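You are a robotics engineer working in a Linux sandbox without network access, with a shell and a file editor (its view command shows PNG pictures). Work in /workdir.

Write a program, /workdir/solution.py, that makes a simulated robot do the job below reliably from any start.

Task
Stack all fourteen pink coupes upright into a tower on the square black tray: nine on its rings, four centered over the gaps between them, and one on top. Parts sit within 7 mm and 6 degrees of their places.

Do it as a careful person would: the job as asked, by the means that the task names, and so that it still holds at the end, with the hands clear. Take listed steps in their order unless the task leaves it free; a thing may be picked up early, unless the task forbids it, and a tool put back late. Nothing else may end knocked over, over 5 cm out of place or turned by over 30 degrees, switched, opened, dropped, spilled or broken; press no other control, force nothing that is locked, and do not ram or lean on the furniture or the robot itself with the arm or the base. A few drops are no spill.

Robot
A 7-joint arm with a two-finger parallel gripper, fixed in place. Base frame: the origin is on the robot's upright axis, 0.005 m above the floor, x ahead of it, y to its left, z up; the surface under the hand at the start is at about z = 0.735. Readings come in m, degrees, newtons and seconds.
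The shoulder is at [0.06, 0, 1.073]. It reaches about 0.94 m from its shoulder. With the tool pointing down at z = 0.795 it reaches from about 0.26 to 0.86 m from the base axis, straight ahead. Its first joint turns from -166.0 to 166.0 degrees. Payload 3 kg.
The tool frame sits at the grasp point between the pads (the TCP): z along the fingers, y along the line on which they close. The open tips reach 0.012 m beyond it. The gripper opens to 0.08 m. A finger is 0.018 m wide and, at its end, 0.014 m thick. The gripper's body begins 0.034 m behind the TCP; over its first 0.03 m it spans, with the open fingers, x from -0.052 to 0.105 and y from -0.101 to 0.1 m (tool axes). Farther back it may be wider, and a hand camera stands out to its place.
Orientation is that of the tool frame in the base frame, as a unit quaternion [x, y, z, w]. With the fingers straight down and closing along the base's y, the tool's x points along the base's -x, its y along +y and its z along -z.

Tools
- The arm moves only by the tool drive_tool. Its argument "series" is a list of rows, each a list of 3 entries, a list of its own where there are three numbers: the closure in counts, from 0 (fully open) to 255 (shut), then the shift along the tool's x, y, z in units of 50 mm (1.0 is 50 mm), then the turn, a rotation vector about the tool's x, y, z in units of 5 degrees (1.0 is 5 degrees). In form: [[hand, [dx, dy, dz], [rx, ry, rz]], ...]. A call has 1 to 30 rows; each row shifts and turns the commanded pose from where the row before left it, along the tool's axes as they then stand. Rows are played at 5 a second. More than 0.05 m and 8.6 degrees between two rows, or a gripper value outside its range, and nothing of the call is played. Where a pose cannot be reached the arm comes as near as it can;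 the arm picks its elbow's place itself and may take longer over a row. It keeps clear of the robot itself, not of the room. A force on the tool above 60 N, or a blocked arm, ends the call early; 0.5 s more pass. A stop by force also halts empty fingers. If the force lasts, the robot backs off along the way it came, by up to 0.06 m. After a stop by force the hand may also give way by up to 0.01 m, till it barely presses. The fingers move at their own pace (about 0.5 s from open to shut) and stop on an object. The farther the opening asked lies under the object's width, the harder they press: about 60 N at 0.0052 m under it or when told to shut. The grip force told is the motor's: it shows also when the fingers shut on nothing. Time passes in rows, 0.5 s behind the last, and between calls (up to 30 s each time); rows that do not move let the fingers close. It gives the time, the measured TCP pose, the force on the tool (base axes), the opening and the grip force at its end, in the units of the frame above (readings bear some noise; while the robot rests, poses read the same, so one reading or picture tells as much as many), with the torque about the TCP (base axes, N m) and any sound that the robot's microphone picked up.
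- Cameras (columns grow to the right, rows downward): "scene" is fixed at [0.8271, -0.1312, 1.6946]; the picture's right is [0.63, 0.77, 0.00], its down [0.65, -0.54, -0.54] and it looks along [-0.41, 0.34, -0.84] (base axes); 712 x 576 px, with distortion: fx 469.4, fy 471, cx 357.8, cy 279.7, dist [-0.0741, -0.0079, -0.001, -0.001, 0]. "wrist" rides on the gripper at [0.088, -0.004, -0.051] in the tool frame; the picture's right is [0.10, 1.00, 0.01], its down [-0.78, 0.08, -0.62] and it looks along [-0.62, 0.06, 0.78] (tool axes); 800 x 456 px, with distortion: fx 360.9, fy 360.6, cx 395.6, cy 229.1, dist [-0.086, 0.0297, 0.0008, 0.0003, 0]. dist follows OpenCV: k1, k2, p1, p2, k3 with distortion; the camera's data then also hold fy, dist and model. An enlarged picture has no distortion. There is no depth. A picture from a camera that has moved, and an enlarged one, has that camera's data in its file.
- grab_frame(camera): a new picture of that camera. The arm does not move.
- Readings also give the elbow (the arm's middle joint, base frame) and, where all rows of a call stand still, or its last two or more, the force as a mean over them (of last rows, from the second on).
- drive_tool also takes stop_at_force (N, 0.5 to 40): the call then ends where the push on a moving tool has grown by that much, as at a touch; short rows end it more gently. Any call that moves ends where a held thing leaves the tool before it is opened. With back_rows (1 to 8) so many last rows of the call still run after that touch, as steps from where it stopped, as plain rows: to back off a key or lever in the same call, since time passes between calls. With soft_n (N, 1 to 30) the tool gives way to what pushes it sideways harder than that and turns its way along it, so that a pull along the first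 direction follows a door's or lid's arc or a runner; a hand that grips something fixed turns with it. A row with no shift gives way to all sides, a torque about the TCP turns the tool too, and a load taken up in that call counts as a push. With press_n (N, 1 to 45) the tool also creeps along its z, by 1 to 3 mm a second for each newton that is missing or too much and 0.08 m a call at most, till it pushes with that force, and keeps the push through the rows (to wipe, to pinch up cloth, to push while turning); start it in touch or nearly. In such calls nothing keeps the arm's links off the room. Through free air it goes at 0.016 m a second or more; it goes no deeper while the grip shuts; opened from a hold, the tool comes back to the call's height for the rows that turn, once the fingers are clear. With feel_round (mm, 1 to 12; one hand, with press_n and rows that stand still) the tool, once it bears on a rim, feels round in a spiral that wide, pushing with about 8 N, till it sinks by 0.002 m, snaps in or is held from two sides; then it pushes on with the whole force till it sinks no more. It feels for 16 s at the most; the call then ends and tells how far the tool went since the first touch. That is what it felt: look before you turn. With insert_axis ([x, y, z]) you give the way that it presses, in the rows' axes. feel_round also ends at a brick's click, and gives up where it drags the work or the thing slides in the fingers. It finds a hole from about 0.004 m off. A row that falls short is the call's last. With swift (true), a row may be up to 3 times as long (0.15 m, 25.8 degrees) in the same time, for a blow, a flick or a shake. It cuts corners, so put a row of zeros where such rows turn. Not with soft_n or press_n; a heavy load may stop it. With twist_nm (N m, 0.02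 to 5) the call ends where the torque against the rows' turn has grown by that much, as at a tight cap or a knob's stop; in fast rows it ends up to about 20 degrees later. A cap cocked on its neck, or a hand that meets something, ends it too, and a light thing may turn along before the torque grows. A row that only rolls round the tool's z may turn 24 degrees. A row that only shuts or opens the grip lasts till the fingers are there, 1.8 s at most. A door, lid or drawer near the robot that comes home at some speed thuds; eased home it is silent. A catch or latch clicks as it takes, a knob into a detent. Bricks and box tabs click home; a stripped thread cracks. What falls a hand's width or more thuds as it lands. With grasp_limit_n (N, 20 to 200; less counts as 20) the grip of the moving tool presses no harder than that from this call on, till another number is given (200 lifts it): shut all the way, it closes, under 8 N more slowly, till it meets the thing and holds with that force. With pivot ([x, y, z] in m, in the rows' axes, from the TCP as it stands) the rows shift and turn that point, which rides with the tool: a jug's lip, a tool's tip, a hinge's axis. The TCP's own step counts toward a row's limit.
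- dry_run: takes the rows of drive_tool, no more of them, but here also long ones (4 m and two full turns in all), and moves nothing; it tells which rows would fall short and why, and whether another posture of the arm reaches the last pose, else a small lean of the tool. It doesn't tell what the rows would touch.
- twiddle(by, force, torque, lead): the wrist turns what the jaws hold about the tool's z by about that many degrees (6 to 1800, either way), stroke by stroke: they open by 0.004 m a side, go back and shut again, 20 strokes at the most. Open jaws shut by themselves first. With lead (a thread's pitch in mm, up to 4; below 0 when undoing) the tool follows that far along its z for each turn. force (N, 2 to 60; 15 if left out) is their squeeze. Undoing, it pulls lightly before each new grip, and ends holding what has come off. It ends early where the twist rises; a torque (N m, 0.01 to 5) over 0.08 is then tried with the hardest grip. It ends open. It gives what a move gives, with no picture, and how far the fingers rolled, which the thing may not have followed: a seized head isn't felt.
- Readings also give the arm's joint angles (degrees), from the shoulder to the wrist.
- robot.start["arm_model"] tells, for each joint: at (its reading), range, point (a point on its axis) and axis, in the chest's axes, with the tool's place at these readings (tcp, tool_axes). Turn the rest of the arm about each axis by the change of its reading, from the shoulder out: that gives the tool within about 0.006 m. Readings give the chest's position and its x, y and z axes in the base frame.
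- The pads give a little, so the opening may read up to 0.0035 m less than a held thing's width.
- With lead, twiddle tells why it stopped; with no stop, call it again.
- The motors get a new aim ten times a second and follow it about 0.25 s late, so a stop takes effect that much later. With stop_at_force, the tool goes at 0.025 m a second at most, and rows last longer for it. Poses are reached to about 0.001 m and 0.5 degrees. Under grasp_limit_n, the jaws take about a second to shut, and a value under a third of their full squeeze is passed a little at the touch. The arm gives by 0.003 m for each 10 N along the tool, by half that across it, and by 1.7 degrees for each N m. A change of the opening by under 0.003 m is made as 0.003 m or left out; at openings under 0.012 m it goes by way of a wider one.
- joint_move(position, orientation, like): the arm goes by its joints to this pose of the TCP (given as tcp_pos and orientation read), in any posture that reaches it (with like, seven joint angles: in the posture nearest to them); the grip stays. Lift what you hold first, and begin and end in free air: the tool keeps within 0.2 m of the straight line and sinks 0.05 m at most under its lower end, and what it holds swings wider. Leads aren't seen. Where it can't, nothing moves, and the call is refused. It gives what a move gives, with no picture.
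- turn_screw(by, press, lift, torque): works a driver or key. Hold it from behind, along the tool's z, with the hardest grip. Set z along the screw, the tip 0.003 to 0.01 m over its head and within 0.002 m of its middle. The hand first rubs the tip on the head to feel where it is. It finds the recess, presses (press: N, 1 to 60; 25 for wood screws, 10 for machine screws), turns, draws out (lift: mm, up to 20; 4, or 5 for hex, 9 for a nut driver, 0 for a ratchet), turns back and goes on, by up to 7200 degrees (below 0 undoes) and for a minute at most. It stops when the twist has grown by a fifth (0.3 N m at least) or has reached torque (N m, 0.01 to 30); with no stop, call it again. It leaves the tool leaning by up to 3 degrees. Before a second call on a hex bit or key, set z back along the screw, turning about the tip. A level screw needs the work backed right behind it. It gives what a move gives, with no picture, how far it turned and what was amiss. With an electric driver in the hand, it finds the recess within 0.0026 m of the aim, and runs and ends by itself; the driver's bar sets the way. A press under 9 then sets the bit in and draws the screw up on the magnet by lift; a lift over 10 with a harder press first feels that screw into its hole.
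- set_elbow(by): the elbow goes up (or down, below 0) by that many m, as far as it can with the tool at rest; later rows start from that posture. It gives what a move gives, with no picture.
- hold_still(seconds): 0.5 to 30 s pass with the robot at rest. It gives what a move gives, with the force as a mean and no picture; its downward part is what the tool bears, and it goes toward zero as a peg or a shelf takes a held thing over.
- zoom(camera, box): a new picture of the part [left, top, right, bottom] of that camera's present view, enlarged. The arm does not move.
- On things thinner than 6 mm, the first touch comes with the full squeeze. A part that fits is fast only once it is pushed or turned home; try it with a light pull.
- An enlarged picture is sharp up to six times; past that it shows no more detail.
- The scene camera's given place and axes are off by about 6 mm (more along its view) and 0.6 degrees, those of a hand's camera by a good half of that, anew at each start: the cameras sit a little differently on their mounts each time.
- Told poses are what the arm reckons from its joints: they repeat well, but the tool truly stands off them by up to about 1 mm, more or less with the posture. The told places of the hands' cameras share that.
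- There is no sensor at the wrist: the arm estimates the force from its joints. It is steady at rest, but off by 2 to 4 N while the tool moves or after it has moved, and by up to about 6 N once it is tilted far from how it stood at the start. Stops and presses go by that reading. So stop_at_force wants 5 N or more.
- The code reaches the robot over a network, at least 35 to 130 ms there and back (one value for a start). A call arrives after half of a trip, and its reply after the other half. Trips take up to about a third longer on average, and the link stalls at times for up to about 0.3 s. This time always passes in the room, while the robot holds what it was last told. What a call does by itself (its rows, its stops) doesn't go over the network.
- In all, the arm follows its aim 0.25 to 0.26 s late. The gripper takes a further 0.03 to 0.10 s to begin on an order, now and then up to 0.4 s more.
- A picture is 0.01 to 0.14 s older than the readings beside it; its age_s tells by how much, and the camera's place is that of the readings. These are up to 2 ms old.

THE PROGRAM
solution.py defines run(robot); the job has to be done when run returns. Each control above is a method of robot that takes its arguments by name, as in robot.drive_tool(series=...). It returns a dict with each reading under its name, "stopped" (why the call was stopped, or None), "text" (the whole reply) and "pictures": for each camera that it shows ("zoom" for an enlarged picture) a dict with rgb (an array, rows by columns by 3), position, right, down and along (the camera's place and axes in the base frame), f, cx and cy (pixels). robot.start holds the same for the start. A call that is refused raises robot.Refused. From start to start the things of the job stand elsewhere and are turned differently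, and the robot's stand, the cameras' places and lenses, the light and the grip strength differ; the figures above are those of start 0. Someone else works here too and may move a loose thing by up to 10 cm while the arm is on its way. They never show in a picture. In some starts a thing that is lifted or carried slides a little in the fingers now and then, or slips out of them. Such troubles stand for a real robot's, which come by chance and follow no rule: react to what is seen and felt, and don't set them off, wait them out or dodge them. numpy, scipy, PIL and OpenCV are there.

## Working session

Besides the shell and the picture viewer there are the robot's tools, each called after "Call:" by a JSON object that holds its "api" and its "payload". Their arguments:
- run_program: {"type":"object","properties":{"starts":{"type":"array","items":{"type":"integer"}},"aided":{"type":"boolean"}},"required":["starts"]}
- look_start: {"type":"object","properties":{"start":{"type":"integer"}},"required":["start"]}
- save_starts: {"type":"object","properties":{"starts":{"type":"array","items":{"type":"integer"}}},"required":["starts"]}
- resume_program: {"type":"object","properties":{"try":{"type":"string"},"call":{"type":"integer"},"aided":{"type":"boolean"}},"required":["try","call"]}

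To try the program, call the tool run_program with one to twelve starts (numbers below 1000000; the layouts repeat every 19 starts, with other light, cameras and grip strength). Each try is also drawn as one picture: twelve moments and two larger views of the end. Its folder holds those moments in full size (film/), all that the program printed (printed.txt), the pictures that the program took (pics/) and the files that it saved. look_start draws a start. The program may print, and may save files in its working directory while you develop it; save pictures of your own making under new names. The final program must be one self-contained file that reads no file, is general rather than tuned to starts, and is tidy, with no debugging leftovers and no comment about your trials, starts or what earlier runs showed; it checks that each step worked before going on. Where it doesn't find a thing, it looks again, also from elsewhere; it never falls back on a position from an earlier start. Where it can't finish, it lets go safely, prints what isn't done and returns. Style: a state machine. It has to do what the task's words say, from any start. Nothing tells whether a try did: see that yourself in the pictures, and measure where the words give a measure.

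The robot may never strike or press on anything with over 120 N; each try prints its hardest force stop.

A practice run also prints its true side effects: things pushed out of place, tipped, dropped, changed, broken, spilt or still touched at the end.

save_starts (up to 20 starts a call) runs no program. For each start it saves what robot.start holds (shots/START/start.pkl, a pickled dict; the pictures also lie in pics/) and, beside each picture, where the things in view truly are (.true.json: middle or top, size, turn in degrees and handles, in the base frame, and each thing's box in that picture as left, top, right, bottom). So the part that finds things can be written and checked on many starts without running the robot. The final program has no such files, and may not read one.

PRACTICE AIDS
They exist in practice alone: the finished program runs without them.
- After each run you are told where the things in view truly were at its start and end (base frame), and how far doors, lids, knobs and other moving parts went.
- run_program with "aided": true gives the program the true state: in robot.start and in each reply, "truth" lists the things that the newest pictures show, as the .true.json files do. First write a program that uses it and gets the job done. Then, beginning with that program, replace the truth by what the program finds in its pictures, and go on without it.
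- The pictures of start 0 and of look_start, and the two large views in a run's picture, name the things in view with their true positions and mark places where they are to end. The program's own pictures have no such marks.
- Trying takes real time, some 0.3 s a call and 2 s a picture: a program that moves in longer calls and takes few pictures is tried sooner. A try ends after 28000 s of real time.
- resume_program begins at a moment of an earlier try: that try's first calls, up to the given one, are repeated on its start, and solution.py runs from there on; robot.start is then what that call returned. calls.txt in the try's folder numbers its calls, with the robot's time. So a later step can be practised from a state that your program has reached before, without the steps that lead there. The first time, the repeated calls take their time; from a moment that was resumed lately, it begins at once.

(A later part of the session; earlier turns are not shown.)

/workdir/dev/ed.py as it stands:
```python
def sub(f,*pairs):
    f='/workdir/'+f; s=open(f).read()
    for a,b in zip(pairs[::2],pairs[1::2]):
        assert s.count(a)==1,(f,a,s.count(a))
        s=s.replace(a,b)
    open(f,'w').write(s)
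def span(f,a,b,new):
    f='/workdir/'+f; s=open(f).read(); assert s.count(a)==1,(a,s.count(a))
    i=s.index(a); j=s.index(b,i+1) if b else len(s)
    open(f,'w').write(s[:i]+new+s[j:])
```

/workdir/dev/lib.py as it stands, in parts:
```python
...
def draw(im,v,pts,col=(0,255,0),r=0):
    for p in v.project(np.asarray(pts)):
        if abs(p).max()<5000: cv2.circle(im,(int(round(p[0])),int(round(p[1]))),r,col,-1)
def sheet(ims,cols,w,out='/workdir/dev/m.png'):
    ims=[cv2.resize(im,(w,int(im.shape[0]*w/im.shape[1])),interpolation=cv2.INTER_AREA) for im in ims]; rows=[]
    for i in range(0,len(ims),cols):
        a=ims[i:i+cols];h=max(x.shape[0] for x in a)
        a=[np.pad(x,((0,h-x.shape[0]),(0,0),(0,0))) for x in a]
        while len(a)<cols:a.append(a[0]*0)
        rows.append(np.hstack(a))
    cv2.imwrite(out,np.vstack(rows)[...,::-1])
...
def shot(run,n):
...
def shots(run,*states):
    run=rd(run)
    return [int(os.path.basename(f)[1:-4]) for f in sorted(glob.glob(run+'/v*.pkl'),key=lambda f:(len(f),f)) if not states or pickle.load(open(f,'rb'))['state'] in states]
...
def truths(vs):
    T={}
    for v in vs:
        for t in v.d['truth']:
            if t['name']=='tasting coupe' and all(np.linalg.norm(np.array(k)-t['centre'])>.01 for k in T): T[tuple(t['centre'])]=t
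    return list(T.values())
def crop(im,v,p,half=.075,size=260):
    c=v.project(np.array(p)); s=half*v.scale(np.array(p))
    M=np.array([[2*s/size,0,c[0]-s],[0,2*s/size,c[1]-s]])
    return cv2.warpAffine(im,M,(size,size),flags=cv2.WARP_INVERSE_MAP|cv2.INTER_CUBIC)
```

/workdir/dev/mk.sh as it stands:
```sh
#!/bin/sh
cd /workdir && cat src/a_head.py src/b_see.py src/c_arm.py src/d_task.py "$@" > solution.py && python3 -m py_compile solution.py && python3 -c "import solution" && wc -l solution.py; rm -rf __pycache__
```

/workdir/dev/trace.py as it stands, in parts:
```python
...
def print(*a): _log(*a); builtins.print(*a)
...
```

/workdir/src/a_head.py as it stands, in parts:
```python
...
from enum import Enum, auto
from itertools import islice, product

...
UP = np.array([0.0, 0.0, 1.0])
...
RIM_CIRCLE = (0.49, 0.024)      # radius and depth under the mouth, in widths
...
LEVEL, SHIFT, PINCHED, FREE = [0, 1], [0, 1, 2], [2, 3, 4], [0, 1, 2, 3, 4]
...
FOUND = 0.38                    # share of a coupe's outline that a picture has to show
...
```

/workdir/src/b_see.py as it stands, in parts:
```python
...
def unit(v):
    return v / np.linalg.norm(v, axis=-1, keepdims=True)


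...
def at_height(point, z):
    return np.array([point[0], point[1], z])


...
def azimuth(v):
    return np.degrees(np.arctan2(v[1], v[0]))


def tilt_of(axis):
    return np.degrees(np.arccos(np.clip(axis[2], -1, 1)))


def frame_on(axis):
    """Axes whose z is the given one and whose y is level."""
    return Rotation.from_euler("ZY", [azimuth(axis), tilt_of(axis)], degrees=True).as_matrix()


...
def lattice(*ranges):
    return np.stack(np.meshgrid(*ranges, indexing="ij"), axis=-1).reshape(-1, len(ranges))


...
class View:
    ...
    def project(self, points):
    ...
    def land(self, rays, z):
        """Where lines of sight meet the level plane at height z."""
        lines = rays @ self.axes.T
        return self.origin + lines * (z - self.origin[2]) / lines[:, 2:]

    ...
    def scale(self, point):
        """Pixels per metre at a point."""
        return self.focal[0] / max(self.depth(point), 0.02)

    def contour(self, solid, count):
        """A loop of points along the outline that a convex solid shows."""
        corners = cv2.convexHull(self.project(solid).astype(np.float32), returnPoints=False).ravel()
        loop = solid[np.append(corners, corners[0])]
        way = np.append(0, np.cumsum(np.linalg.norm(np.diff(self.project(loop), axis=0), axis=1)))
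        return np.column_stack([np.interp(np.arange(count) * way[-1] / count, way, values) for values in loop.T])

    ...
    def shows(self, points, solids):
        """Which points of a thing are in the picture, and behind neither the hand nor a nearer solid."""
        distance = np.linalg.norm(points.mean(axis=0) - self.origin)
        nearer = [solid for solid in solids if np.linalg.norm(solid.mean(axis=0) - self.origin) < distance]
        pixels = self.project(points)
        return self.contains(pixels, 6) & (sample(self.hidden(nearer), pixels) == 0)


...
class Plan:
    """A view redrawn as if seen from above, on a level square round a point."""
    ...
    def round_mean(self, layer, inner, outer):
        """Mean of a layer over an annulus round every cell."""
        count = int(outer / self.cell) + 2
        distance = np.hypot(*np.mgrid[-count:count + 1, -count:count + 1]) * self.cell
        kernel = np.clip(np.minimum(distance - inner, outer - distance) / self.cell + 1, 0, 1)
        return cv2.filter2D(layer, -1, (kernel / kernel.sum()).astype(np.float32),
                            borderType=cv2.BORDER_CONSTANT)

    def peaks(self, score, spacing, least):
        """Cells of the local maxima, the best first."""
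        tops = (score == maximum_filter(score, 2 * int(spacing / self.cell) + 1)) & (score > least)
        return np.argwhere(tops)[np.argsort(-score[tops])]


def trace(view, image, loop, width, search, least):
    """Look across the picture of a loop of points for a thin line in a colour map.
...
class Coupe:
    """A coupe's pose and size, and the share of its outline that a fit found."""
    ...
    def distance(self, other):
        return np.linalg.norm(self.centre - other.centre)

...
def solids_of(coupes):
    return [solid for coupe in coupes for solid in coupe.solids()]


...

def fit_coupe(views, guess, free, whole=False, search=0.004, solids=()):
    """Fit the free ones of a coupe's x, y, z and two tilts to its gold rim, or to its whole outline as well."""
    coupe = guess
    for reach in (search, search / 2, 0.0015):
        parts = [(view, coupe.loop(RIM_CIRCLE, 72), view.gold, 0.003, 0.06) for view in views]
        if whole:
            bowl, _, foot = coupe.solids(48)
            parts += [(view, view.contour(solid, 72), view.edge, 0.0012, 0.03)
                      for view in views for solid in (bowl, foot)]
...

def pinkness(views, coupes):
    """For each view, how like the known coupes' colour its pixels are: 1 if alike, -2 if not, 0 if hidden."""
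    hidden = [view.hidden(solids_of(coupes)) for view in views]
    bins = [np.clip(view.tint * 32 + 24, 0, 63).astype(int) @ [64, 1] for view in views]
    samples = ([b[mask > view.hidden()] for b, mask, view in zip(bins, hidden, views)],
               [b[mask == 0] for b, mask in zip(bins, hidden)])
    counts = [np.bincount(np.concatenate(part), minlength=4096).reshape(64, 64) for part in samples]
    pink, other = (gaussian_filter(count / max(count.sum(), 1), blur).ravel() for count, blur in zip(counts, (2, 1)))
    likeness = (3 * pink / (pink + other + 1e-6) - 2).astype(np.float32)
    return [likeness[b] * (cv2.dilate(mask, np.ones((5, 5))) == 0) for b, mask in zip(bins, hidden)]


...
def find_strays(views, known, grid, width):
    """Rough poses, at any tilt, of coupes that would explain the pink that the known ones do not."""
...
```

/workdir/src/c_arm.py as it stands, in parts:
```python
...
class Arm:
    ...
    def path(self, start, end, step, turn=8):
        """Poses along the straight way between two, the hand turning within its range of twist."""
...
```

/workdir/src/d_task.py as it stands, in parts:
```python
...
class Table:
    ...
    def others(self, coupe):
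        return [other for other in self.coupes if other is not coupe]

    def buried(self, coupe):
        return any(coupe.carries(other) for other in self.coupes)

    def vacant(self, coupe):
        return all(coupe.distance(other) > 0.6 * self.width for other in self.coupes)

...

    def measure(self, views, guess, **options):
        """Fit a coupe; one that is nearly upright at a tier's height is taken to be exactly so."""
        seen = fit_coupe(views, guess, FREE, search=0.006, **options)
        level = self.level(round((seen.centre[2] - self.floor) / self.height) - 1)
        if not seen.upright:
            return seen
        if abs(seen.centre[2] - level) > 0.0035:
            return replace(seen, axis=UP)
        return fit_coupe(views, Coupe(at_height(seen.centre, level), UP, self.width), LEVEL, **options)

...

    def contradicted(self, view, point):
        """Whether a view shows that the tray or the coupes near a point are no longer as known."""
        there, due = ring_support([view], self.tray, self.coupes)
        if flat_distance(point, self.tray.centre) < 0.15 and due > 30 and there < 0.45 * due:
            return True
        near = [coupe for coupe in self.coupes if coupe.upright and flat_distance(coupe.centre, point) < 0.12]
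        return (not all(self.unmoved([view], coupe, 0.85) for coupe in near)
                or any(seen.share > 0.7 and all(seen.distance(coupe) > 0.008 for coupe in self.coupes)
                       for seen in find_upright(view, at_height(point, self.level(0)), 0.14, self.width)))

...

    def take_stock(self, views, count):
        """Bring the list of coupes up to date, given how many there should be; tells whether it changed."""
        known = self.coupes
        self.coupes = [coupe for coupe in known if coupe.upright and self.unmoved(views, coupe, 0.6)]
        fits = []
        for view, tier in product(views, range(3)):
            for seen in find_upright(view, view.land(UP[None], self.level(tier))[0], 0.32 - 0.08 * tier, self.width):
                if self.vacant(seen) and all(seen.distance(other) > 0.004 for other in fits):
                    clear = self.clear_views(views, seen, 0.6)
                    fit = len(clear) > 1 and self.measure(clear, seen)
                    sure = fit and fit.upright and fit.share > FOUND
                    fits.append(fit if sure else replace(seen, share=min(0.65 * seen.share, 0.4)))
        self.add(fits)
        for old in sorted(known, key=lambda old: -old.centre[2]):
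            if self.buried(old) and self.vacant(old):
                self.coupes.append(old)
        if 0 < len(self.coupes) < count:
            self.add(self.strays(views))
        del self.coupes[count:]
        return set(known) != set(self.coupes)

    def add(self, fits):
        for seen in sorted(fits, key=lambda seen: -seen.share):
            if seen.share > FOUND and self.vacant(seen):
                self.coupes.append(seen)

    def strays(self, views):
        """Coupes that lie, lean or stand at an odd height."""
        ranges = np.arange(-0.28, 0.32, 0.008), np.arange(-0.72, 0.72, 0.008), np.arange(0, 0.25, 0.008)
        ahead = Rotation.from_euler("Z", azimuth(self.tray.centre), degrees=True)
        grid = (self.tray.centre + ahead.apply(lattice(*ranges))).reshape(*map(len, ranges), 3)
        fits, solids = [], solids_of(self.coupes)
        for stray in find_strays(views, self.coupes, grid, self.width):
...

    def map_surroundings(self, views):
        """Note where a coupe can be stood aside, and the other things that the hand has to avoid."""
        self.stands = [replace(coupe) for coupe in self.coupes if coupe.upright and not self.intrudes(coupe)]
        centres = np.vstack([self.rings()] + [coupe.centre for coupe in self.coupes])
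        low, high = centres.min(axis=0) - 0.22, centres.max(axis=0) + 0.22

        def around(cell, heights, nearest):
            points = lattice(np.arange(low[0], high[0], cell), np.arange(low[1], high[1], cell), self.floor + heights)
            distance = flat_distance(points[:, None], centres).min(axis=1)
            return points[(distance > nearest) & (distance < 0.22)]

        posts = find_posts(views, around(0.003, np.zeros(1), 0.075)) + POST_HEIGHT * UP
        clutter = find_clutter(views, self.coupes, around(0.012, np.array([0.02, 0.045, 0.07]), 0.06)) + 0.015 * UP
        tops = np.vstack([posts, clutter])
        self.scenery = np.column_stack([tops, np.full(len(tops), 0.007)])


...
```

```bash
cd /workdir && cat > dev/st.py <<'EOF'
import sys,glob,re
# story of the odd parts of a run, in short
for a in sys.argv[1:]:
    a,*rng=a.split(':'); lo,hi=map(int,rng) if rng else (0,9999)
    r=sorted(glob.glob(f'/workdir/runs/*_start{a}'))[-1]; print('==',r.split('/')[-1]); n=0; st=''; odd=False; last=''; seen=set()
    for l in open(r+'/log.txt'):
        l=re.sub(' +',' ',l.strip()); m=re.match(r'#(\d+)',l)
        if m: n=int(m[1])
        out=None
        if re.fullmatch('[A-Z_]+',l):
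            if l=='RECOVER' or (st,l)==('SET_DOWN','CARRY'): out=f'{st}->{l} '+re.sub(r' q \[.*?\]|; the commanded.*','',last)[:150]
            st=l
        elif l.startswith('TRUE tasting') and not l.endswith(' 0'): out=l[13:]
        elif l.startswith('STOCK'):
            o=[c for c in l.split('cpu')[1].split(' ',2)[2].split('|') if ' t0 ' not in c]
            if o or 'STOCK 14' not in l: out=l.split('[')[0]+'|'.join(o)
        elif l.startswith('next_pick'):
            odd='None' in l[-6:] or ' t0 ' not in l or int(re.search(r'lean (\d+)',l)[1])>25
            if odd: out=l
        elif st=='CARRY' and l.startswith('parking'): out=l
        elif odd and l.startswith('HOLD') or 'INJECT' in l or 'Error' in l or 'moved True' in l: out=l
        if out and lo<=n<=hi: print(n,out.replace("'",''))
        if not l.endswith('pic') and not l.startswith('TRUE'): last=l
EOF
python3 dev/st.py 50 47 51 49 48:0:190 46:0:330
```

```text
== 012_start50
34 STOCK 13 changed True cpu 8.3 
48 STOCK 13 changed False cpu 14.7 
68 INJECT row 5 of 12
70 CARRY->RECOVER #70 drive t123 [553.3 381. 938.9] F [-0.4, -0.9, 0.9] op 0.0 41.2 injected
93 CARRY->RECOVER #93 drive t154 [633.5 311.4 925.4] F [-0.4, -1.7, 0.9] op 0.0426 0.1 stopped in row 5: the held thing left the tool
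243 INJECT row 4 of 15
245 CARRY->RECOVER #245 drive t420 [672.1 200.4 939.5] F [0.2, -1.5, 1.2] op 0.0 41.3 injected
314 SET_DOWN->CARRY HOLD [-0. 0. -5.] [-0. 0.] 0.00
314 parking cpu 0.8 ([391.9 667.6 827.4] t0 s0.62, None, merit 20.7 twist -14 lean 0)
316 SET_DOWN->CARRY HOLD [-0. 0. -2.9] [-6. 1.6] 0.41
321 SET_DOWN->CARRY HOLD [ 1.3 -0.4 10. ] [ 0.2 -0.3] 0.75
395 next_pick cpu 0.0 None
410 next_pick cpu 0.0 None
== 012_start47
136 INJECT row 3 of 17
138 CARRY->RECOVER #138 drive t248 [294.4 657.7 926.3] F [-1.0, -0.5, -0.5] op 0.0 21.4 injected
223 INJECT row 9 of 18
223 coupe [0.587, 0.21, 0.78] 173
225 CARRY->RECOVER #225 drive t395 [622.6 307.7 927.2] F [-0.6, -1.5, -1.4] op 0.0003 0.0 injected
241 STOCK 14 changed True cpu 7.4 [584.3 206.6 743.9] t174 s0.41
323 STOCK 14 changed True cpu 8.2 [584.2 206.5 743.9] t173 s0.43
323 next_pick cpu 0.3 None
== 012_start51
121 coupe [0.322, 0.441, 0.779] 82
122 CARRY->RECOVER #122 drive t206 [211.6 493.4 942.9] F [-0.4, 0.8, -0.9] op 0.0303 0.0 stopped in row 7: the held thing left the tool
122 coupe [0.325, 0.445, 0.779] 82
139 STOCK 14 changed True cpu 7.4 [293.7 469. 784.9] t82 s0.64
143 next_pick cpu 1.2 ([293.7 469. 784.9] t82 s0.64, None, merit 8.8 twist 81 lean 50)
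150 parking cpu 0.1 ([577.4 140.3 832.2] t0 s0.66, None, merit 12.6 twist 10 lean 32)
153 HOLD [-2.1 0. -3.3] [-26.5 -0.3] 0.55
156 HOLD [-2. 0. -3.2] [-27.9 0.1] 0.57
279 INJECT row 9 of 20
279 coupe [0.154, 0.735, 0.779] 90
281 CARRY->RECOVER #281 drive t472 [ 233.5 538.8 1016.9] F [-0.6, -0.1, -0.5] op 0.0 21.5 injected
297 STOCK 14 changed True cpu 7.4 [175.7 768.2 776.1] t92 s0.58
344 STOCK 14 changed True cpu 6.1 [175.3 767.7 777.2] t92 s0.57
344 next_pick cpu 0.1 None
== 012_start49
106 INJECT row 2 of 14
108 CARRY->RECOVER #108 drive t194 [279.1 600.2 929.1] F [1.1, -0.2, -1.5] op 0.0 10.5 injected
127 APPROACH->RECOVER fit [277.8 600. 810.7] t0 s0.05 d [ 0.8 -0.2 0. ]
215 INJECT row 5 of 17
217 CARRY->RECOVER #217 drive t372 [254.4 510.7 928.9] F [-0.5, -0.5, 0.3] op 0.0 10.7 injected
361 next_pick cpu 0.0 None
376 next_pick cpu 0.0 None
== 012_start48
84 APPROACH->RECOVER fit [669.7 328.7 810.6] t0 s0.12 d [2.4 2.1 0. ]
107 INJECT row 8 of 11
107 coupe [0.563, 0.372, 0.763] 81
109 CARRY->RECOVER #109 drive t187 [501.4 458. 929.3] F [-0.7, -1.8, 1.1] op 0.0 15.8 injected
125 STOCK 14 changed True cpu 7.8 [582.5 341. 768.9] t81 s0.61
148 next_pick cpu 0.9 ([582.5 341. 768.9] t81 s0.61, None, merit 6.6 twist -94 lean 41)
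156 parking cpu 0.1 ([302.5 662.1 810.6] t0 s0.50, None, merit 7.9 twist 55 lean 40)
159 HOLD [-3.2 -0. -3.9] [-37.1 0. ] 0.52
162 HOLD [-3.4 -0. -4. ] [-36.9 -0.3] 0.48
166 coupe [0.301, 0.662, 0.779] 11
185 APPROACH->RECOVER fit [298.7 668.2 810.6] t0 s0.36 d [ 0.8 -3. 0. ]
== 012_start46
72 INJECT row 2 of 10
74 CARRY->RECOVER #74 drive t128 [311.7 570. 936.2] F [1.9, 1.5, -0.2] op 0.0 6.4 injected
144 INJECT row 6 of 15
144 coupe [0.593, 0.441, 0.783] 18
146 CARRY->RECOVER #146 drive t247 [596.9 444.8 936.3] F [1.1, 0.2, -0.2] op 0.0 21.4 injected
162 STOCK 13 changed False cpu 7.9 
176 STOCK 13 changed False cpu 14.6 
190 STOCK 13 changed False cpu 21.7 
219 coupe [0.583, 0.425, 0.784] 25
251 coupe [0.604, 0.469, 0.77] 82
269 STOCK 14 changed True cpu 8.3 [584.2 497.6 773.5] t85 s0.38
278 parking cpu 1.4 ([390.8 627.3 817.2] t0 s0.64, None, merit 21.4 twist -12 lean 0)
297 parking cpu 1.1 ([311. 570.6 817.2] t0 s0.67, None, merit 21.1 twist -16 lean 0)
317 parking cpu 1.1 ([310.8 656.6 817.2] t0 s0.56, None, merit 20.6 twist -19 lean 0)
```

```bash
cd /workdir && cat > dev/pv.py <<'EOF'
from lib import *
# pv.py cols width start:n,n,n ...
ims=[]
for a in sys.argv[3:]:
    run,ns=a.split(':'); run=int(run); S=shots(run)
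    for n in ns.split(','):
        n=min(k for k in S if k>=int(n)); v=shot(run,n); im=v.rgb.copy(); cv2.putText(im,f'{run}#{n} {v.d["state"]}',(5,25),0,.8,(0,255,0),2); ims.append(im)
sheet(ims,int(sys.argv[1]),int(sys.argv[2]))
EOF
cd dev && python3 pv.py 3 500 48:150,152,159,162,166,185 50:314,316,321; sed -n '/#148 /,/#168 /p' ../runs/012_start48/log.txt | sed 's/  */ /g; s/; the comm.*//' | cut -c1-190;  sed -n '/#309 /,/#326 /p' ../runs/012_start50/log.txt | sed 's/  */ /g; s/; the comm.*//; s/ q \[.*\]//' | cut -c1-150
```

```text
 #148 dry every row is in reach
 parking cpu 0.1 ('[302.5 662.1 810.6] t0 s0.50', None, 'merit 7.9 twist 55 lean 40')
 next_pick cpu 0.9 ('[582.5 341. 768.9] t81 s0.61', None, 'merit 6.6 twist -94 lean 41')
APPROACH
 #149 drive t251 [575.8 349.5 929.5] F [0.2, 0.2, 0.6] op 0.0667 0.1 q [ 47 31 -26 102 54 73 48] 
 #150 drive t253 [579.5 345.2 848.3] F [1.0, 0.6, 1.4] op 0.0667 0.1 q [ 44 38 -22 104 62 66 44] 
 #151 pic
 fit [581.3 340.8 768.9] t81 s0.55 d [-1.2 -0.2 0. ]
 #152 drive t256 [578.5 345.7 793.2] F [0.4, -0.3, 2.4] op 0.0667 0.0 q [ 43 44 -21 102 66 64 40] 
 #153 pic
 fit [581. 340.7 768.9] t81 s0.61 d [-0.4 -0.1 0. ]
GRASP
 #154 drive t259 [578.5 344.9 767.4] F [-0.2, 0.7, 1.3] op 0.0667 0.1 q [ 42 47 -20 100 68 63 39] 
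 #155 drive t261 [578.5 344.9 767.5] F [-0.1, 0.5, 1.1] op 0.0536 16.0 q [ 42 47 -20 100 68 63 39] 
CARRY
 seating cpu 0.0 None
 #156 dry every row is in reach
 parking cpu 0.1 ('[302.5 662.1 810.6] t0 s0.50', None, 'merit 7.9 twist 55 lean 40')
 #157 drive t268 [391.9 559.6 930.2] F [1.5, -1.4, -0.8] op 0.0536 16.8 q [ 70 22 -10 115 10 30 -13] 
 #158 drive t271 [302.7 662.2 929.6] F [-0.5, 0.4, 0.3] op 0.0536 16.7 q [ 39 34 30 104 38 31 -94] 
SET_DOWN
 #159 pic
 HOLD [-3.2 -0. -3.9] [-37.1 0. ] 0.52
 #160 drive t272 [301.6 662.4 929.4] F [0.1, 0.3, 1.4] op 0.0536 16.3 q [ 39 34 31 104 38 32 -94] 
 #161 drive t277 [302.2 661. 831.6] F [0.2, 0.2, 1.2] op 0.0536 16.6 q [ 40 46 30 102 40 24 -102] 
 #162 pic
 HOLD [-3.4 -0. -4. ] [-36.9 -0.3] 0.48
 #163 drive t278 [302.9 662.4 831.5] F [0.1, -0.1, 1.0] op 0.0536 16.2 q [ 40 46 30 102 40 24 -101] 
 #164 drive t281 [302.6 662.8 814.2] F [0.4, 0.7, 1.0] op 0.0536 15.7 q [ 40 48 30 101 40 23 -102] stopped in row 12: the force on the tool changed by as much as was asked
 #165 drive t283 [302.5 662.5 813.8] F [1.0, 0.6, 0.2] op 0.0536 15.8 q [ 40 48 30 101 40 22 -102] stopped in row 4: the force on the tool changed by as much as was asked
RELEASE
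 #166 drive t284 [303.4 662.4 813.7] F [-0.1, 0.8, 0.6] op 0.0626 0.0 q [ 40 48 30 101 40 22 -102] 
 TRUE tasting coupe [0.301, 0.662, 0.779] 11
 #167 drive t286 [301.9 662.1 833.7] F [-0.2, 1.1, -0.3] op 0.0626 0.0 q [ 40 46 31 102 39 23 -101] 
 #168 pic
 #309 drive t514 [179.3 762.3 846.7] F [-2.0, -0.7, 0.7] op 0.0722 0.0 
 #310 pic
 fit [178.6 763.1 827.4] t0 s0.64 d [0.2 0.3 0. ]
GRASP
 #311 drive t517 [178.3 763.6 822.9] F [-1.8, -0.3, 1.1] op 0.0722 0.0 
 #312 drive t518 [178.3 763.6 822.9] F [-1.8, -0.1, 0.9] op 0.06 15.6 
CARRY
 seating cpu 0.0 ('[508.5 443.2 905.6] t0 s0.00', (0.5, -0.5, 1), 'merit 22.0 twist 45 lean 0')
 #313 drive t523 [ 508.3 442.2 1013.3] F [0.4, -2.1, 1.2] op 0.0596 15.7 
SET_DOWN
 #314 pic
 HOLD [-0. 0. -5.] [-0. 0.] 0.00
CARRY
 seating cpu 0.0 None
 parking cpu 0.8 ('[391.9 667.6 827.4] t0 s0.62', None, 'merit 20.7 twist -14 lean 0')
 #315 drive t527 [390.3 667. 998.4] F [-0.3, -2.6, 1.0] op 0.0596 15.8 
SET_DOWN
 #316 pic
 HOLD [-0. 0. -2.9] [-6. 1.6] 0.41
CARRY
 seating cpu 0.0 ('[508.5 443.2 905.6] t0 s0.00', (0.5, -0.5, 1), 'merit 20.5 twist 45 lean 6')
 #317 drive t529 [ 508.3 443. 1014. ] F [0.1, -2.4, -0.5] op 0.0596 15.9 
SET_DOWN
 #318 pic
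 HOLD [ 1.3 -0.4 10.1] [-0.5 -0.2] 0.61
 #319 drive t530 [ 508.1 444.5 1014.5] F [-0.9, -1.7, -0.3] op 0.0596 15.9 
 #320 drive t534 [508.3 444.2 940.5] F [-1.2, -1.6, 0.1] op 0.0596 15.8 
 #321 pic
 HOLD [ 1.3 -0.4 10. ] [ 0.2 -0.3] 0.75
CARRY
 seating cpu 0.0 ('[508.5 443.2 905.6] t0 s0.00', (0.5, -0.5, 1), 'merit 21.9 twist 45 lean 0')
 #322 drive t536 [ 508.1 444.2 1014.1] F [-1.0, -2.5, -0.7] op 0.0596 15.6 
SET_DOWN
 #323 pic
 HOLD [ 1.4 -0.4 9.7] [ 0.1 -0.3] 0.67
 #324 drive t538 [ 507.3 445.2 1014.5] F [-1.3, -2.4, 1.1] op 0.0596 16.2 
 #325 drive t541 [508.3 445.4 940.3] F [-2.2, -2.2, 0.9] op 0.0596 16.0 
 #326 pic
```

View /workdir/dev/m.png

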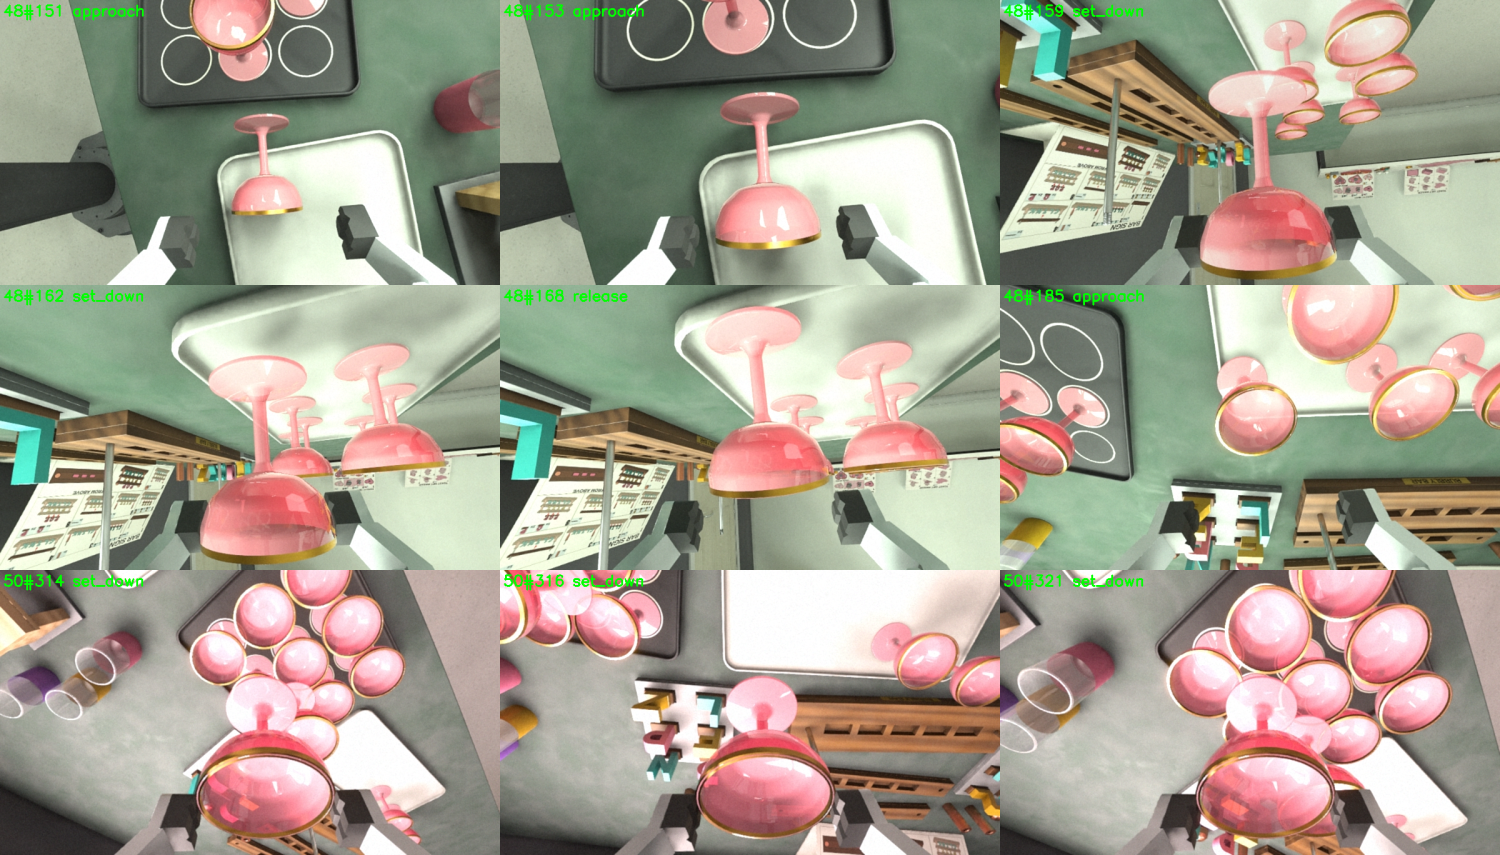

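```bash
cd /workdir && python3 dev/st.py 46:330:999 | cut -c1-170; cat > dev/pc.py <<'EOF'
from lib import *
# pc.py start:first:count:x,y,z ... crops round a point in the survey views
ims=[]
for a in sys.argv[1:]:
    run,first,count,p=a.split(':'); run=int(run); p=np.array(eval(p))
    vs=[shot(run,n) for n in [n for n in shots(run) if n>=int(first)][:int(count)]]
    for v in sorted(sorted(vs,key=lambda v:-unit(p-v.origin)@v.axes[:,2])[:6],key=lambda v:v.n):
        im=crop(v.rgb,v,p,.09); cv2.putText(im,f'{run}#{v.n}',(5,20),0,.6,(0,255,0),2); ims.append(im)
sheet(ims,6,230)
EOF
cd dev; python3 pc.py 46:147:21:0.593,0.441,0.783 47:226:7:0.587,0.21,0.78 50:20:21:0.214,0.846,0.81; grep STOCK ../runs/012_start50/log.txt | head -3 | tr '|' '\n' | tail -2
```

```text
== 012_start46
337 parking cpu 1.1 ([616.8 303.6 817.2] t0 s0.73, None, merit 20.6 twist 21 lean 0)
353 APPROACH->RECOVER fit [529.2 553.1 817.2] t0 s0.38 d [0.5 0.8 0. ]
369 STOCK 14 changed True cpu 8.2 [584.8 498.7 773.1] t84 s0.44
375 APPROACH->RECOVER fit [458.2 462.6 817.2] t0 s0.35 d [0.4 0.2 0. ]
391 STOCK 14 changed True cpu 8.2 [584.7 498.6 773.6] t84 s0.45
401 parking cpu 0.8 ([686.5 327.7 817.2] t0 s0.70, None, merit 20.4 twist 22 lean 0)
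421 parking cpu 0.6 ([247.9 620.5 817.2] t0 s0.75, None, merit 20.1 twist -43 lean 0)
441 parking cpu 0.5 ([679.3 245.5 817.2] t0 s0.86, None, merit 19.4 twist 63 lean 0)
441 coupe [0.601, 0.461, 0.769] 84
458 next_pick cpu 0.7 ([584.7 498.6 773.6] t84 s0.45, None, merit 1.0 twist -103 lean 12)
460 APPROACH->RECOVER fit [586. 498.2 773.6] t84 s0.16 d [ 1.3 -0.4 0. ]
476 STOCK 14 changed True cpu 7.3 [577.1 487.8 773.8] t83 s0.55
482 next_pick cpu 0.7 ([577.1 487.8 773.8] t83 s0.55, None, merit -4.1 twist -91 lean 19)
491 parking cpu 0.1 ([620.6 395.1 817.2] t0 s0.62, None, merit 4.1 twist 115 lean 64)
494 HOLD [ 5.4 -0. -2.6] [52.9 0.4] 0.56
497 HOLD [ 5.3 -0. -2.6] [51.9 0.4] 0.57
589 CARRY->RECOVER #589 drive t983 [687. 329.2 907. ] F [1.6, -0.1, 2.3] op 0.0347 0.1 stopped in row 4: the held thing left the tool
611 coupe [0.29, 0.583, 0.772] 86
612 CARRY->RECOVER #612 drive t1011 [259.6 616.5 935.9] F [1.1, 0.2, 1.9] op 0.0218 0.0 stopped in row 6: the held thing left the tool
628 STOCK 14 changed True cpu 8.4 [318.6 560.3 774.1] t86 s0.76
675 STOCK 14 changed True cpu 8.7 [318.8 560.4 774.6] t86 s0.76
754 STOCK 14 changed True cpu 9.0 [318.8 560.7 774.5] t86 s0.78
755 next_pick cpu 0.7 None
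[212.2 845.7 827.4] t0 s0.41
[255.2 777.4 827.4] t0 s0.65
```

View /workdir/dev/m.png

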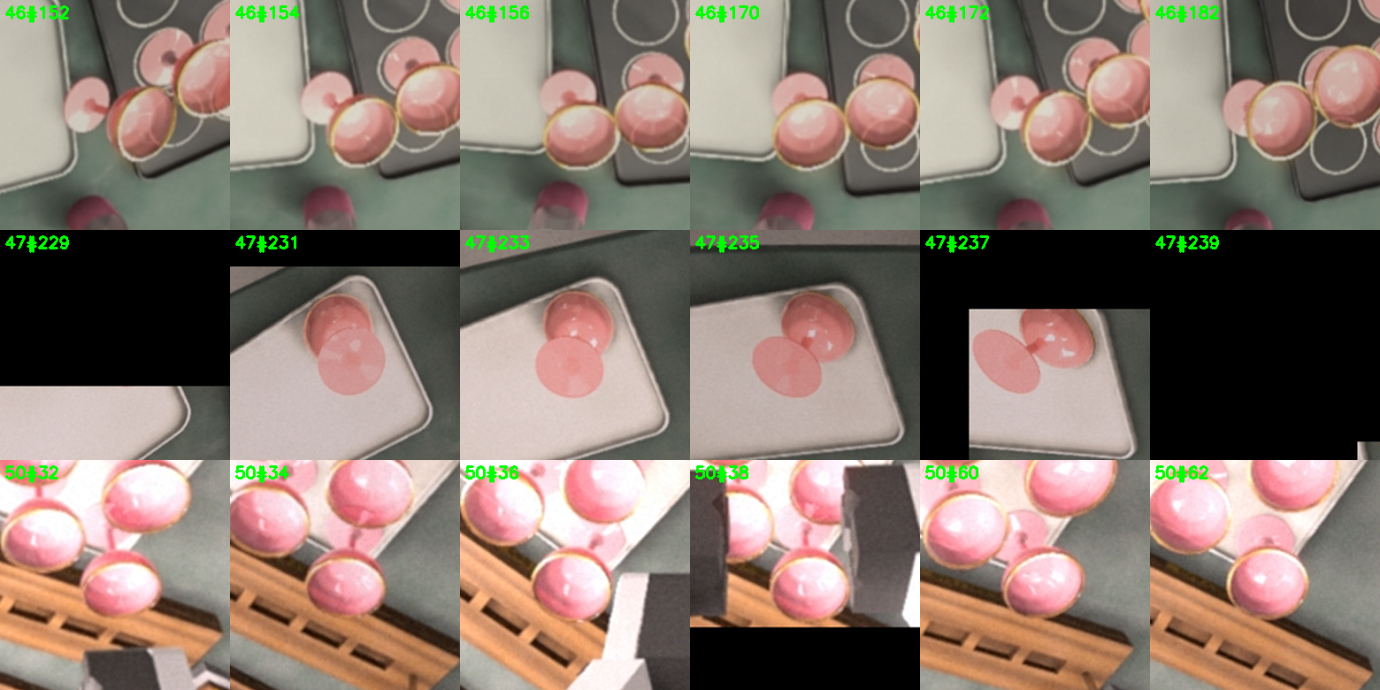

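```bash
cd /workdir && nproc && free -g | head -2 && cat > /tmp/e5.py <<'EOF'
import sys; sys.path.insert(0,'/workdir/dev')
from ed import *
span('src/b_see.py','def fit_coupe(','def pinkness(','''def outline(view, coupe, whole, solids):
    """A coupe's gold rim, and the edges of its bowl and foot, as loops with the parts of them that show."""
    bowl, stem, foot = coupe.solids(48)
    rim = coupe.loop(RIM_CIRCLE, 72)
    toward = view.origin - rim
    facing = (toward @ coupe.axis > 0) | (np.sum(toward * (rim - coupe.centre), axis=1) > 0)
    yield rim, facing & view.shows(rim, [foot, *solids]), view.gold, 0.003, 0.06
    for solid, other in ((bowl, foot), (foot, bowl)) if whole else ():
        loop = view.contour(solid, 72)
        yield loop, view.shows(loop, [other, stem, *solids]), view.edge, 0.0012, 0.03


def fit_coupe(views, guess, free, whole=True, search=0.004, others=()):
    """Fit the free ones of a coupe's x, y, z and two tilts to what shows of it among the other coupes."""
    coupe = guess
    solids = solids_of(other for other in others if other.distance(guess) < 0.2)
    for reach in (search, search / 2, 0.0015):
        parts = [(view, loop, shown, *trace(view, image, loop, width, reach, least))
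                 for view in views for loop, shown, image, width, least in outline(view, coupe, whole, solids)]
        shown, found, across, good = (np.concatenate(column) for column in list(zip(*parts))[2:])
        slack = np.repeat([max(0.0005 * view.scale(coupe.centre), 0.8) for view, *_ in parts], 72)
        good &= shown
        if good.sum() < 12:
            return replace(guess, share=0.0)
        hinges = frame_on(coupe.axis)[:, :2] / coupe.width

        def misses(x):
            turn = Rotation.from_rotvec(hinges @ x[3:]).as_matrix()
            pixels = [view.project((loop - coupe.centre) @ turn.T + coupe.centre + x[:3]) for view, loop, *_ in parts]
            return np.sum((np.vstack(pixels) - found) * across, axis=1) / slack

        x = np.zeros(5)
        start = misses(x)
        slope = np.column_stack([(misses(1e-5 * e) - start) / 1e-5 for e in np.eye(5)[free]])
        for softness in (4, 2, 1, 1):
            weight = good / (1 + ((start + slope @ x[free]) / softness) ** 2)
            x[free] = np.linalg.lstsq(slope * weight[:, None], -start * weight, rcond=1e-3)[0]
        x = np.clip(x, -0.012, 0.012)
        good &= np.abs(misses(x)) < 1.5
        coupe = Coupe(coupe.centre + x[:3], Rotation.from_rotvec(hinges @ x[3:]).apply(coupe.axis), coupe.width)
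    return replace(coupe, share=good.sum() / max(shown.sum(), 0.5 * len(shown)))


def find_upright(view, centre, reach, width):
    """What look like the rims of upright coupes near the level plane through a point."""
    radius = RIM_CIRCLE[0] * width
    plan = Plan(view, centre, reach, 0.0015)
    lines = plan.lines(view.gold, 0.005, 0.25)
    score = (plan.round_mean(lines, radius - 0.0005, radius + 0.0005)
             - plan.round_mean(lines, 0.3 * radius, 0.75 * radius))
    fits = [fit_coupe([view], Coupe(plan.points[tuple(cell)], UP, width), LEVEL, whole=False)
            for cell in plan.peaks(score, 0.6 * radius, 0.15)[:20]]
    return [fit for fit in fits if fit.share > 0.3]


''')
span('src/d_task.py','    def measure(self','    def contradicted(','''    def best_views(self, views, coupe):
        """The three views that show most of a coupe from nearest."""
        points, solids = np.vstack(coupe.solids()), solids_of(self.others(coupe))
        return sorted(views, key=lambda view: -view.shows(points, solids).mean() ** 2
                      / np.linalg.norm(view.origin - coupe.centre))[:3]

    def measure(self, views, guess):
        """Fit a coupe in any pose; one that is nearly upright at a tier's height is taken to be exactly so."""
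        views, seen = self.best_views(views, guess), guess
        for search in (0.008, 0.005):
            seen = fit_coupe(views, seen, FREE, search=search, others=self.coupes)
        level = self.level(round((seen.centre[2] - self.floor) / self.height) - 1)
        if seen.upright and abs(seen.centre[2] - level) < 0.0035:
            return fit_coupe(views, Coupe(at_height(seen.centre, level), UP, self.width), LEVEL, others=self.coupes)
        return seen

    def unmoved(self, views, coupe, least):
        """Whether a view that shows that share of a coupe's rim has it where it was, or there is no such view."""
        rim, solids = coupe.loop(RIM_CIRCLE, 36), solids_of(self.others(coupe))
        fits = [fit_coupe([view], coupe, LEVEL, whole=False) for view in views
                if unit(view.origin - coupe.centre)[2] > 0.5 and view.shows(rim, solids).mean() > least]
        return not fits or any(seen.share > 0.28 and seen.distance(coupe) < 0.003 for seen in fits)

''')
span('src/d_task.py','    def take_stock(self','    def map_surroundings(','''    def take_stock(self, views, count):
        """Bring the list of coupes up to date, given how many there should be; tells whether it changed."""
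        known = self.coupes
        self.coupes = [coupe for coupe in known if coupe.upright and coupe.share > 0
                       and self.unmoved(self.best_views(views, coupe), coupe, 0.6)]
        self.add(views, [seen for view, tier in product(views, range(3)) for seen in
                         find_upright(view, view.land(UP[None], self.level(tier))[0], 0.32 - 0.08 * tier, self.width)])
        for old in sorted(known, key=lambda old: -old.centre[2]):
            if self.buried(old) and self.vacant(old):
                self.coupes.append(old)
        if 0 < len(self.coupes) < count:
            self.add(views, find_strays(views, self.coupes, self.space(), self.width))
        del self.coupes[count:]
        return len(known) != len(self.coupes) or any(self.vacant(old, 0.05) for old in known)

    def add(self, views, guesses):
        """Add the coupes that several views bear out at or near the guesses."""
        fits = []
        for guess in sorted(guesses, key=lambda guess: -guess.share):
            if self.vacant(guess) and all(guess.distance(fit) > 0.004 or fit.share < FOUND for fit in fits):
                fits.append(self.measure(views, guess))
        for seen in sorted(fits, key=lambda seen: -seen.share):
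            if seen.share > FOUND and self.vacant(seen):
                self.coupes.append(seen)

    def space(self):
        """A grid of points over the table, as far as a coupe may have strayed."""
        ranges = np.arange(-0.28, 0.32, 0.008), np.arange(-0.72, 0.72, 0.008), np.arange(0, 0.25, 0.008)
        ahead = Rotation.from_euler("Z", azimuth(self.tray.centre), degrees=True)
        return (self.tray.centre + ahead.apply(lattice(*ranges))).reshape(*map(len, ranges), 3)

''')
sub('src/d_task.py','''    def vacant(self, coupe):
        return all(coupe.distance(other) > 0.6 * self.width''','''    def vacant(self, coupe, widths=0.6):
        return all(coupe.distance(other) > widths * self.width''')
sub('src/a_head.py','import islice, product','import product')
EOF
python3 /tmp/e5.py && cat > dev/t17.py <<'EOF'
import os; os.environ['OMP_NUM_THREADS']=os.environ['OPENBLAS_NUM_THREADS']='1'
from lib import *
import lib, multiprocessing as mp
cv2.setNumThreads(1)
def groups(run):
    S=shots(run); V=set(shots(run,'survey')); G=[]; last=False
    for n in S:
        if n in V:
            if not last or len(G[-1])==21: G.append([])
            G[-1].append(n)
        last=n in V
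    return G
def one(a):
    run,g=a; vs=[shot(run,n) for n in g[:7]]; t=vs[0].table; T=truths(vs)
    if vs[0].hold: return None
    for c in t.coupes: c.share=.7
    old=list(t.coupes); F=[]; m=t.measure
    t.measure=lambda v,g:(F.append(m(v,g)),F[-1])[1]
    t0=time.process_time(); t.take_stock(vs,14); cpu=time.process_time()-t0
    def err(c): mid=(c.centre+c.foot)/2; k=min(T,key=lambda k:np.linalg.norm(k['centre']-mid)); return np.linalg.norm(k['centre']-mid),k
    msg=[]
    for c in t.coupes:
        e,k=err(c)
        if e>.004 and not t.buried(c) or not c.upright: msg.append('%s e%.0f t%.0f/%d s%.2f'%('old' if c in old else 'new',e*1000,tilt_of(c.axis),k['tilt'],c.share))
    for k in T:
        if all(np.linalg.norm(k['centre']-(c.centre+c.foot)/2)>.012 for c in t.coupes): msg.append('MISSED %s t%d best %.2f'%(k['centre'],k['tilt'],max([f.share for f in F if err(f)[1] is k and err(f)[0]<.006],default=0)))
    return os.path.basename(run),g[0],len(t.coupes),cpu,msg,[f.share for f in F if err(f)[0]<.005],[f.share for f in F if err(f)[0]>.015]
if __name__=='__main__':
    jobs=[(r,g) for p in sys.argv[1:] for r in sorted(glob.glob('/workdir/runs/'+p+'*')) for g in groups(r)[:9]]
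    A=[];B=[];C=[]
    with mp.Pool(os.cpu_count()) as P:
        for r in P.imap(one,jobs):
            if not r: continue
            if r[4] or r[2]!=14: print(*r[:3],'|'.join(r[4]))
            A+=r[5];B+=r[6];C.append(r[3])
    bins=np.arange(.2,1.01,.05); print(len(C),'cpu',np.percentile(C,[10,50,90,100])); print(bins); print('true ',np.histogram(A,bins)[0]); print('false',np.histogram(B,bins)[0])
EOF
cd dev && time python3 t17.py 010_start1 010_start31 011_start43 012_
```

```text
2
               total        used        free      shared  buff/cache   available
Mem:               3           0           3           0           0           3
010_start10 213 14 old e4 t0/0 s0.70
010_start10 347 14 new e1 t87/86 s0.47
010_start10 421 14 new e3 t87/86 s0.50
010_start10 483 14 new e4 t87/86 s0.50
010_start13 249 14 new e2 t86/86 s0.78
010_start13 308 14 new e1 t86/86 s0.77
010_start13 352 14 new e5 t5/0 s0.38|new e1 t86/86 s0.77
012_start46 150 13 MISSED [0.593, 0.441, 0.783] t18 best 0.00
012_start46 257 14 new e2 t85/82 s0.46
012_start46 357 14 new e1 t84/82 s0.50
012_start46 379 14 new e1 t84/82 s0.52
012_start46 464 14 new e1 t83/84 s0.59
012_start46 616 14 new e2 t86/86 s0.78
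012_start47 229 14 new e2 t174/173 s0.55
012_start47 311 14 new e2 t173/173 s0.57
012_start48 113 14 new e2 t81/81 s0.65
012_start48 171 14 new e1 t10/11 s0.54
012_start48 189 14 old e10 t0/11 s0.70
012_start48 207 14 old e10 t0/11 s0.70
012_start48 225 14 old e10 t0/11 s0.70
012_start48 243 14 old e10 t0/11 s0.70
012_start48 277 14 old e10 t0/11 s0.70
012_start50 74 13 MISSED [0.633, 0.311, 0.789] t0 best 0.36
012_start51 127 14 new e1 t82/82 s0.63
012_start51 285 14 new e2 t92/90 s0.71
012_start51 332 14 new e1 t92/90 s0.69
63 cpu [ 1.28  1.86  9.02 10.48]
[0.2  0.25 0.3  0.35 0.4  0.45 0.5  0.55 0.6  0.65 0.7  0.75 0.8  0.85 0.9  0.95 1.  ]
true  [ 0  3  2 11  6  8 26 37 33 28 17 20  3  3  0  0]
false [82 19  5  0  0  0  0  0  0  0  0  0  0  0  0  0]
real	2m10.585s
user	4m8.895s
sys	0m4.761s
```

```bash
cd /workdir && cat > dev/t18.py <<'EOF'
from lib import *
ims=[]
for a in sys.argv[1:]:
    run,first,p=a.split(':'); run=int(run); p=np.array(eval(p))
    vs=[shot(run,n) for n in [n for n in shots(run) if n>=int(first)][:7]]; t=vs[0].table
    for c in t.coupes: c.share=.7
    m=t.measure
    def spy(v,g):
        c=m(v,g)
        if np.linalg.norm((g.centre+g.foot)/2-p)<.035:
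            print('guess',g.centre*1000,g.axis,round(g.share,2),'fit',c.centre*1000,c.axis,round(c.share,2))
            for v in t.best_views(vs,g):
                im=v.rgb.copy()
                for s in g.solids(32): draw(im,v,v.contour(s,30),(0,0,255),0)
                for l,sh,*_ in outline(v,c,True,solids_of(t.coupes)): draw(im,v,l[sh][::2],(0,255,0),0)
                ims.append(crop(im,v,p,.06))
        return c
    t.measure=spy; t.take_stock(vs,14)
sheet(ims[:27],9,160)
EOF
cd dev && python3 t18.py 46:150:0.593,0.441,0.783 50:74:0.633,0.311,0.789
```

```text
guess [585.1  450.1  817.23] [0. 0. 1.] 0.6 fit [584.21 448.45 817.21] [0.05 0.06 1.  ] 0.3
guess [584.59 450.   817.23] [0. 0. 1.] 0.46 fit [583.61 448.35 817.9 ] [0.06 0.08 0.99] 0.31
guess [583.85 450.5  817.23] [0. 0. 1.] 0.4 fit [584.25 449.51 817.23] [0. 0. 1.] 0.26
guess [584.64 449.93 817.23] [0. 0. 1.] 0.4 fit [583.74 448.48 817.73] [0.05 0.06 1.  ] 0.31
guess [583.57 451.47 817.23] [0. 0. 1.] 0.33 fit [584.32 449.12 817.23] [0. 0. 1.] 0.27
guess [579.94 451.91 817.23] [0. 0. 1.] 0.31 fit [581.94 446.9  822.93] [0.1  0.04 0.99] 0.28
guess [588.21 439.65 802.48] [ 0.1  -0.78  0.61] 0.52 fit [588.   446.96 803.01] [ 0.12 -0.76  0.64] 0.25
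guess [578.17 477.67 753.6 ] [-0.08  0.3  -0.95] 0.49 fit [581.13 475.88 751.22] [-0.05  0.31 -0.95] 0.17
guess [586.76 429.42 810.14] [ 0.29 -0.81  0.51] 0.48 fit [585.91 428.35 806.33] [ 0.36 -0.85  0.39] 0.17
guess [604.4  442.09 774.85] [ 0.67 -0.74  0.06] 0.48 fit [605.26 437.38 777.4 ] [ 0.64 -0.77  0.02] 0.16
guess [589.04 491.36 768.85] [0.   1.   0.06] 0.36 fit [588.24 480.36 775.79] [ 0.06  1.   -0.02] 0.28
guess [583.54 436.28 813.51] [0. 0. 1.] 0.36 fit [586.14 435.27 805.69] [ 0.03 -0.08  1.  ] 0.17
guess [634.55 311.9  827.4 ] [0. 0. 1.] 0.79 fit [632.76 311.18 827.4 ] [0. 0. 1.] 0.36
guess [633.79 311.45 827.4 ] [0. 0. 1.] 0.65 fit [632.76 311.18 827.4 ] [0. 0. 1.] 0.36
guess [632.86 311.12 827.4 ] [0. 0. 1.] 0.44 fit [632.76 311.18 827.4 ] [0. 0. 1.] 0.36
guess [633.21 311.58 827.4 ] [0. 0. 1.] 0.43 fit [632.76 311.18 827.4 ] [0. 0. 1.] 0.36
guess [632.67 311.12 827.4 ] [0. 0. 1.] 0.39 fit [632.76 311.18 827.4 ] [0. 0. 1.] 0.36
```

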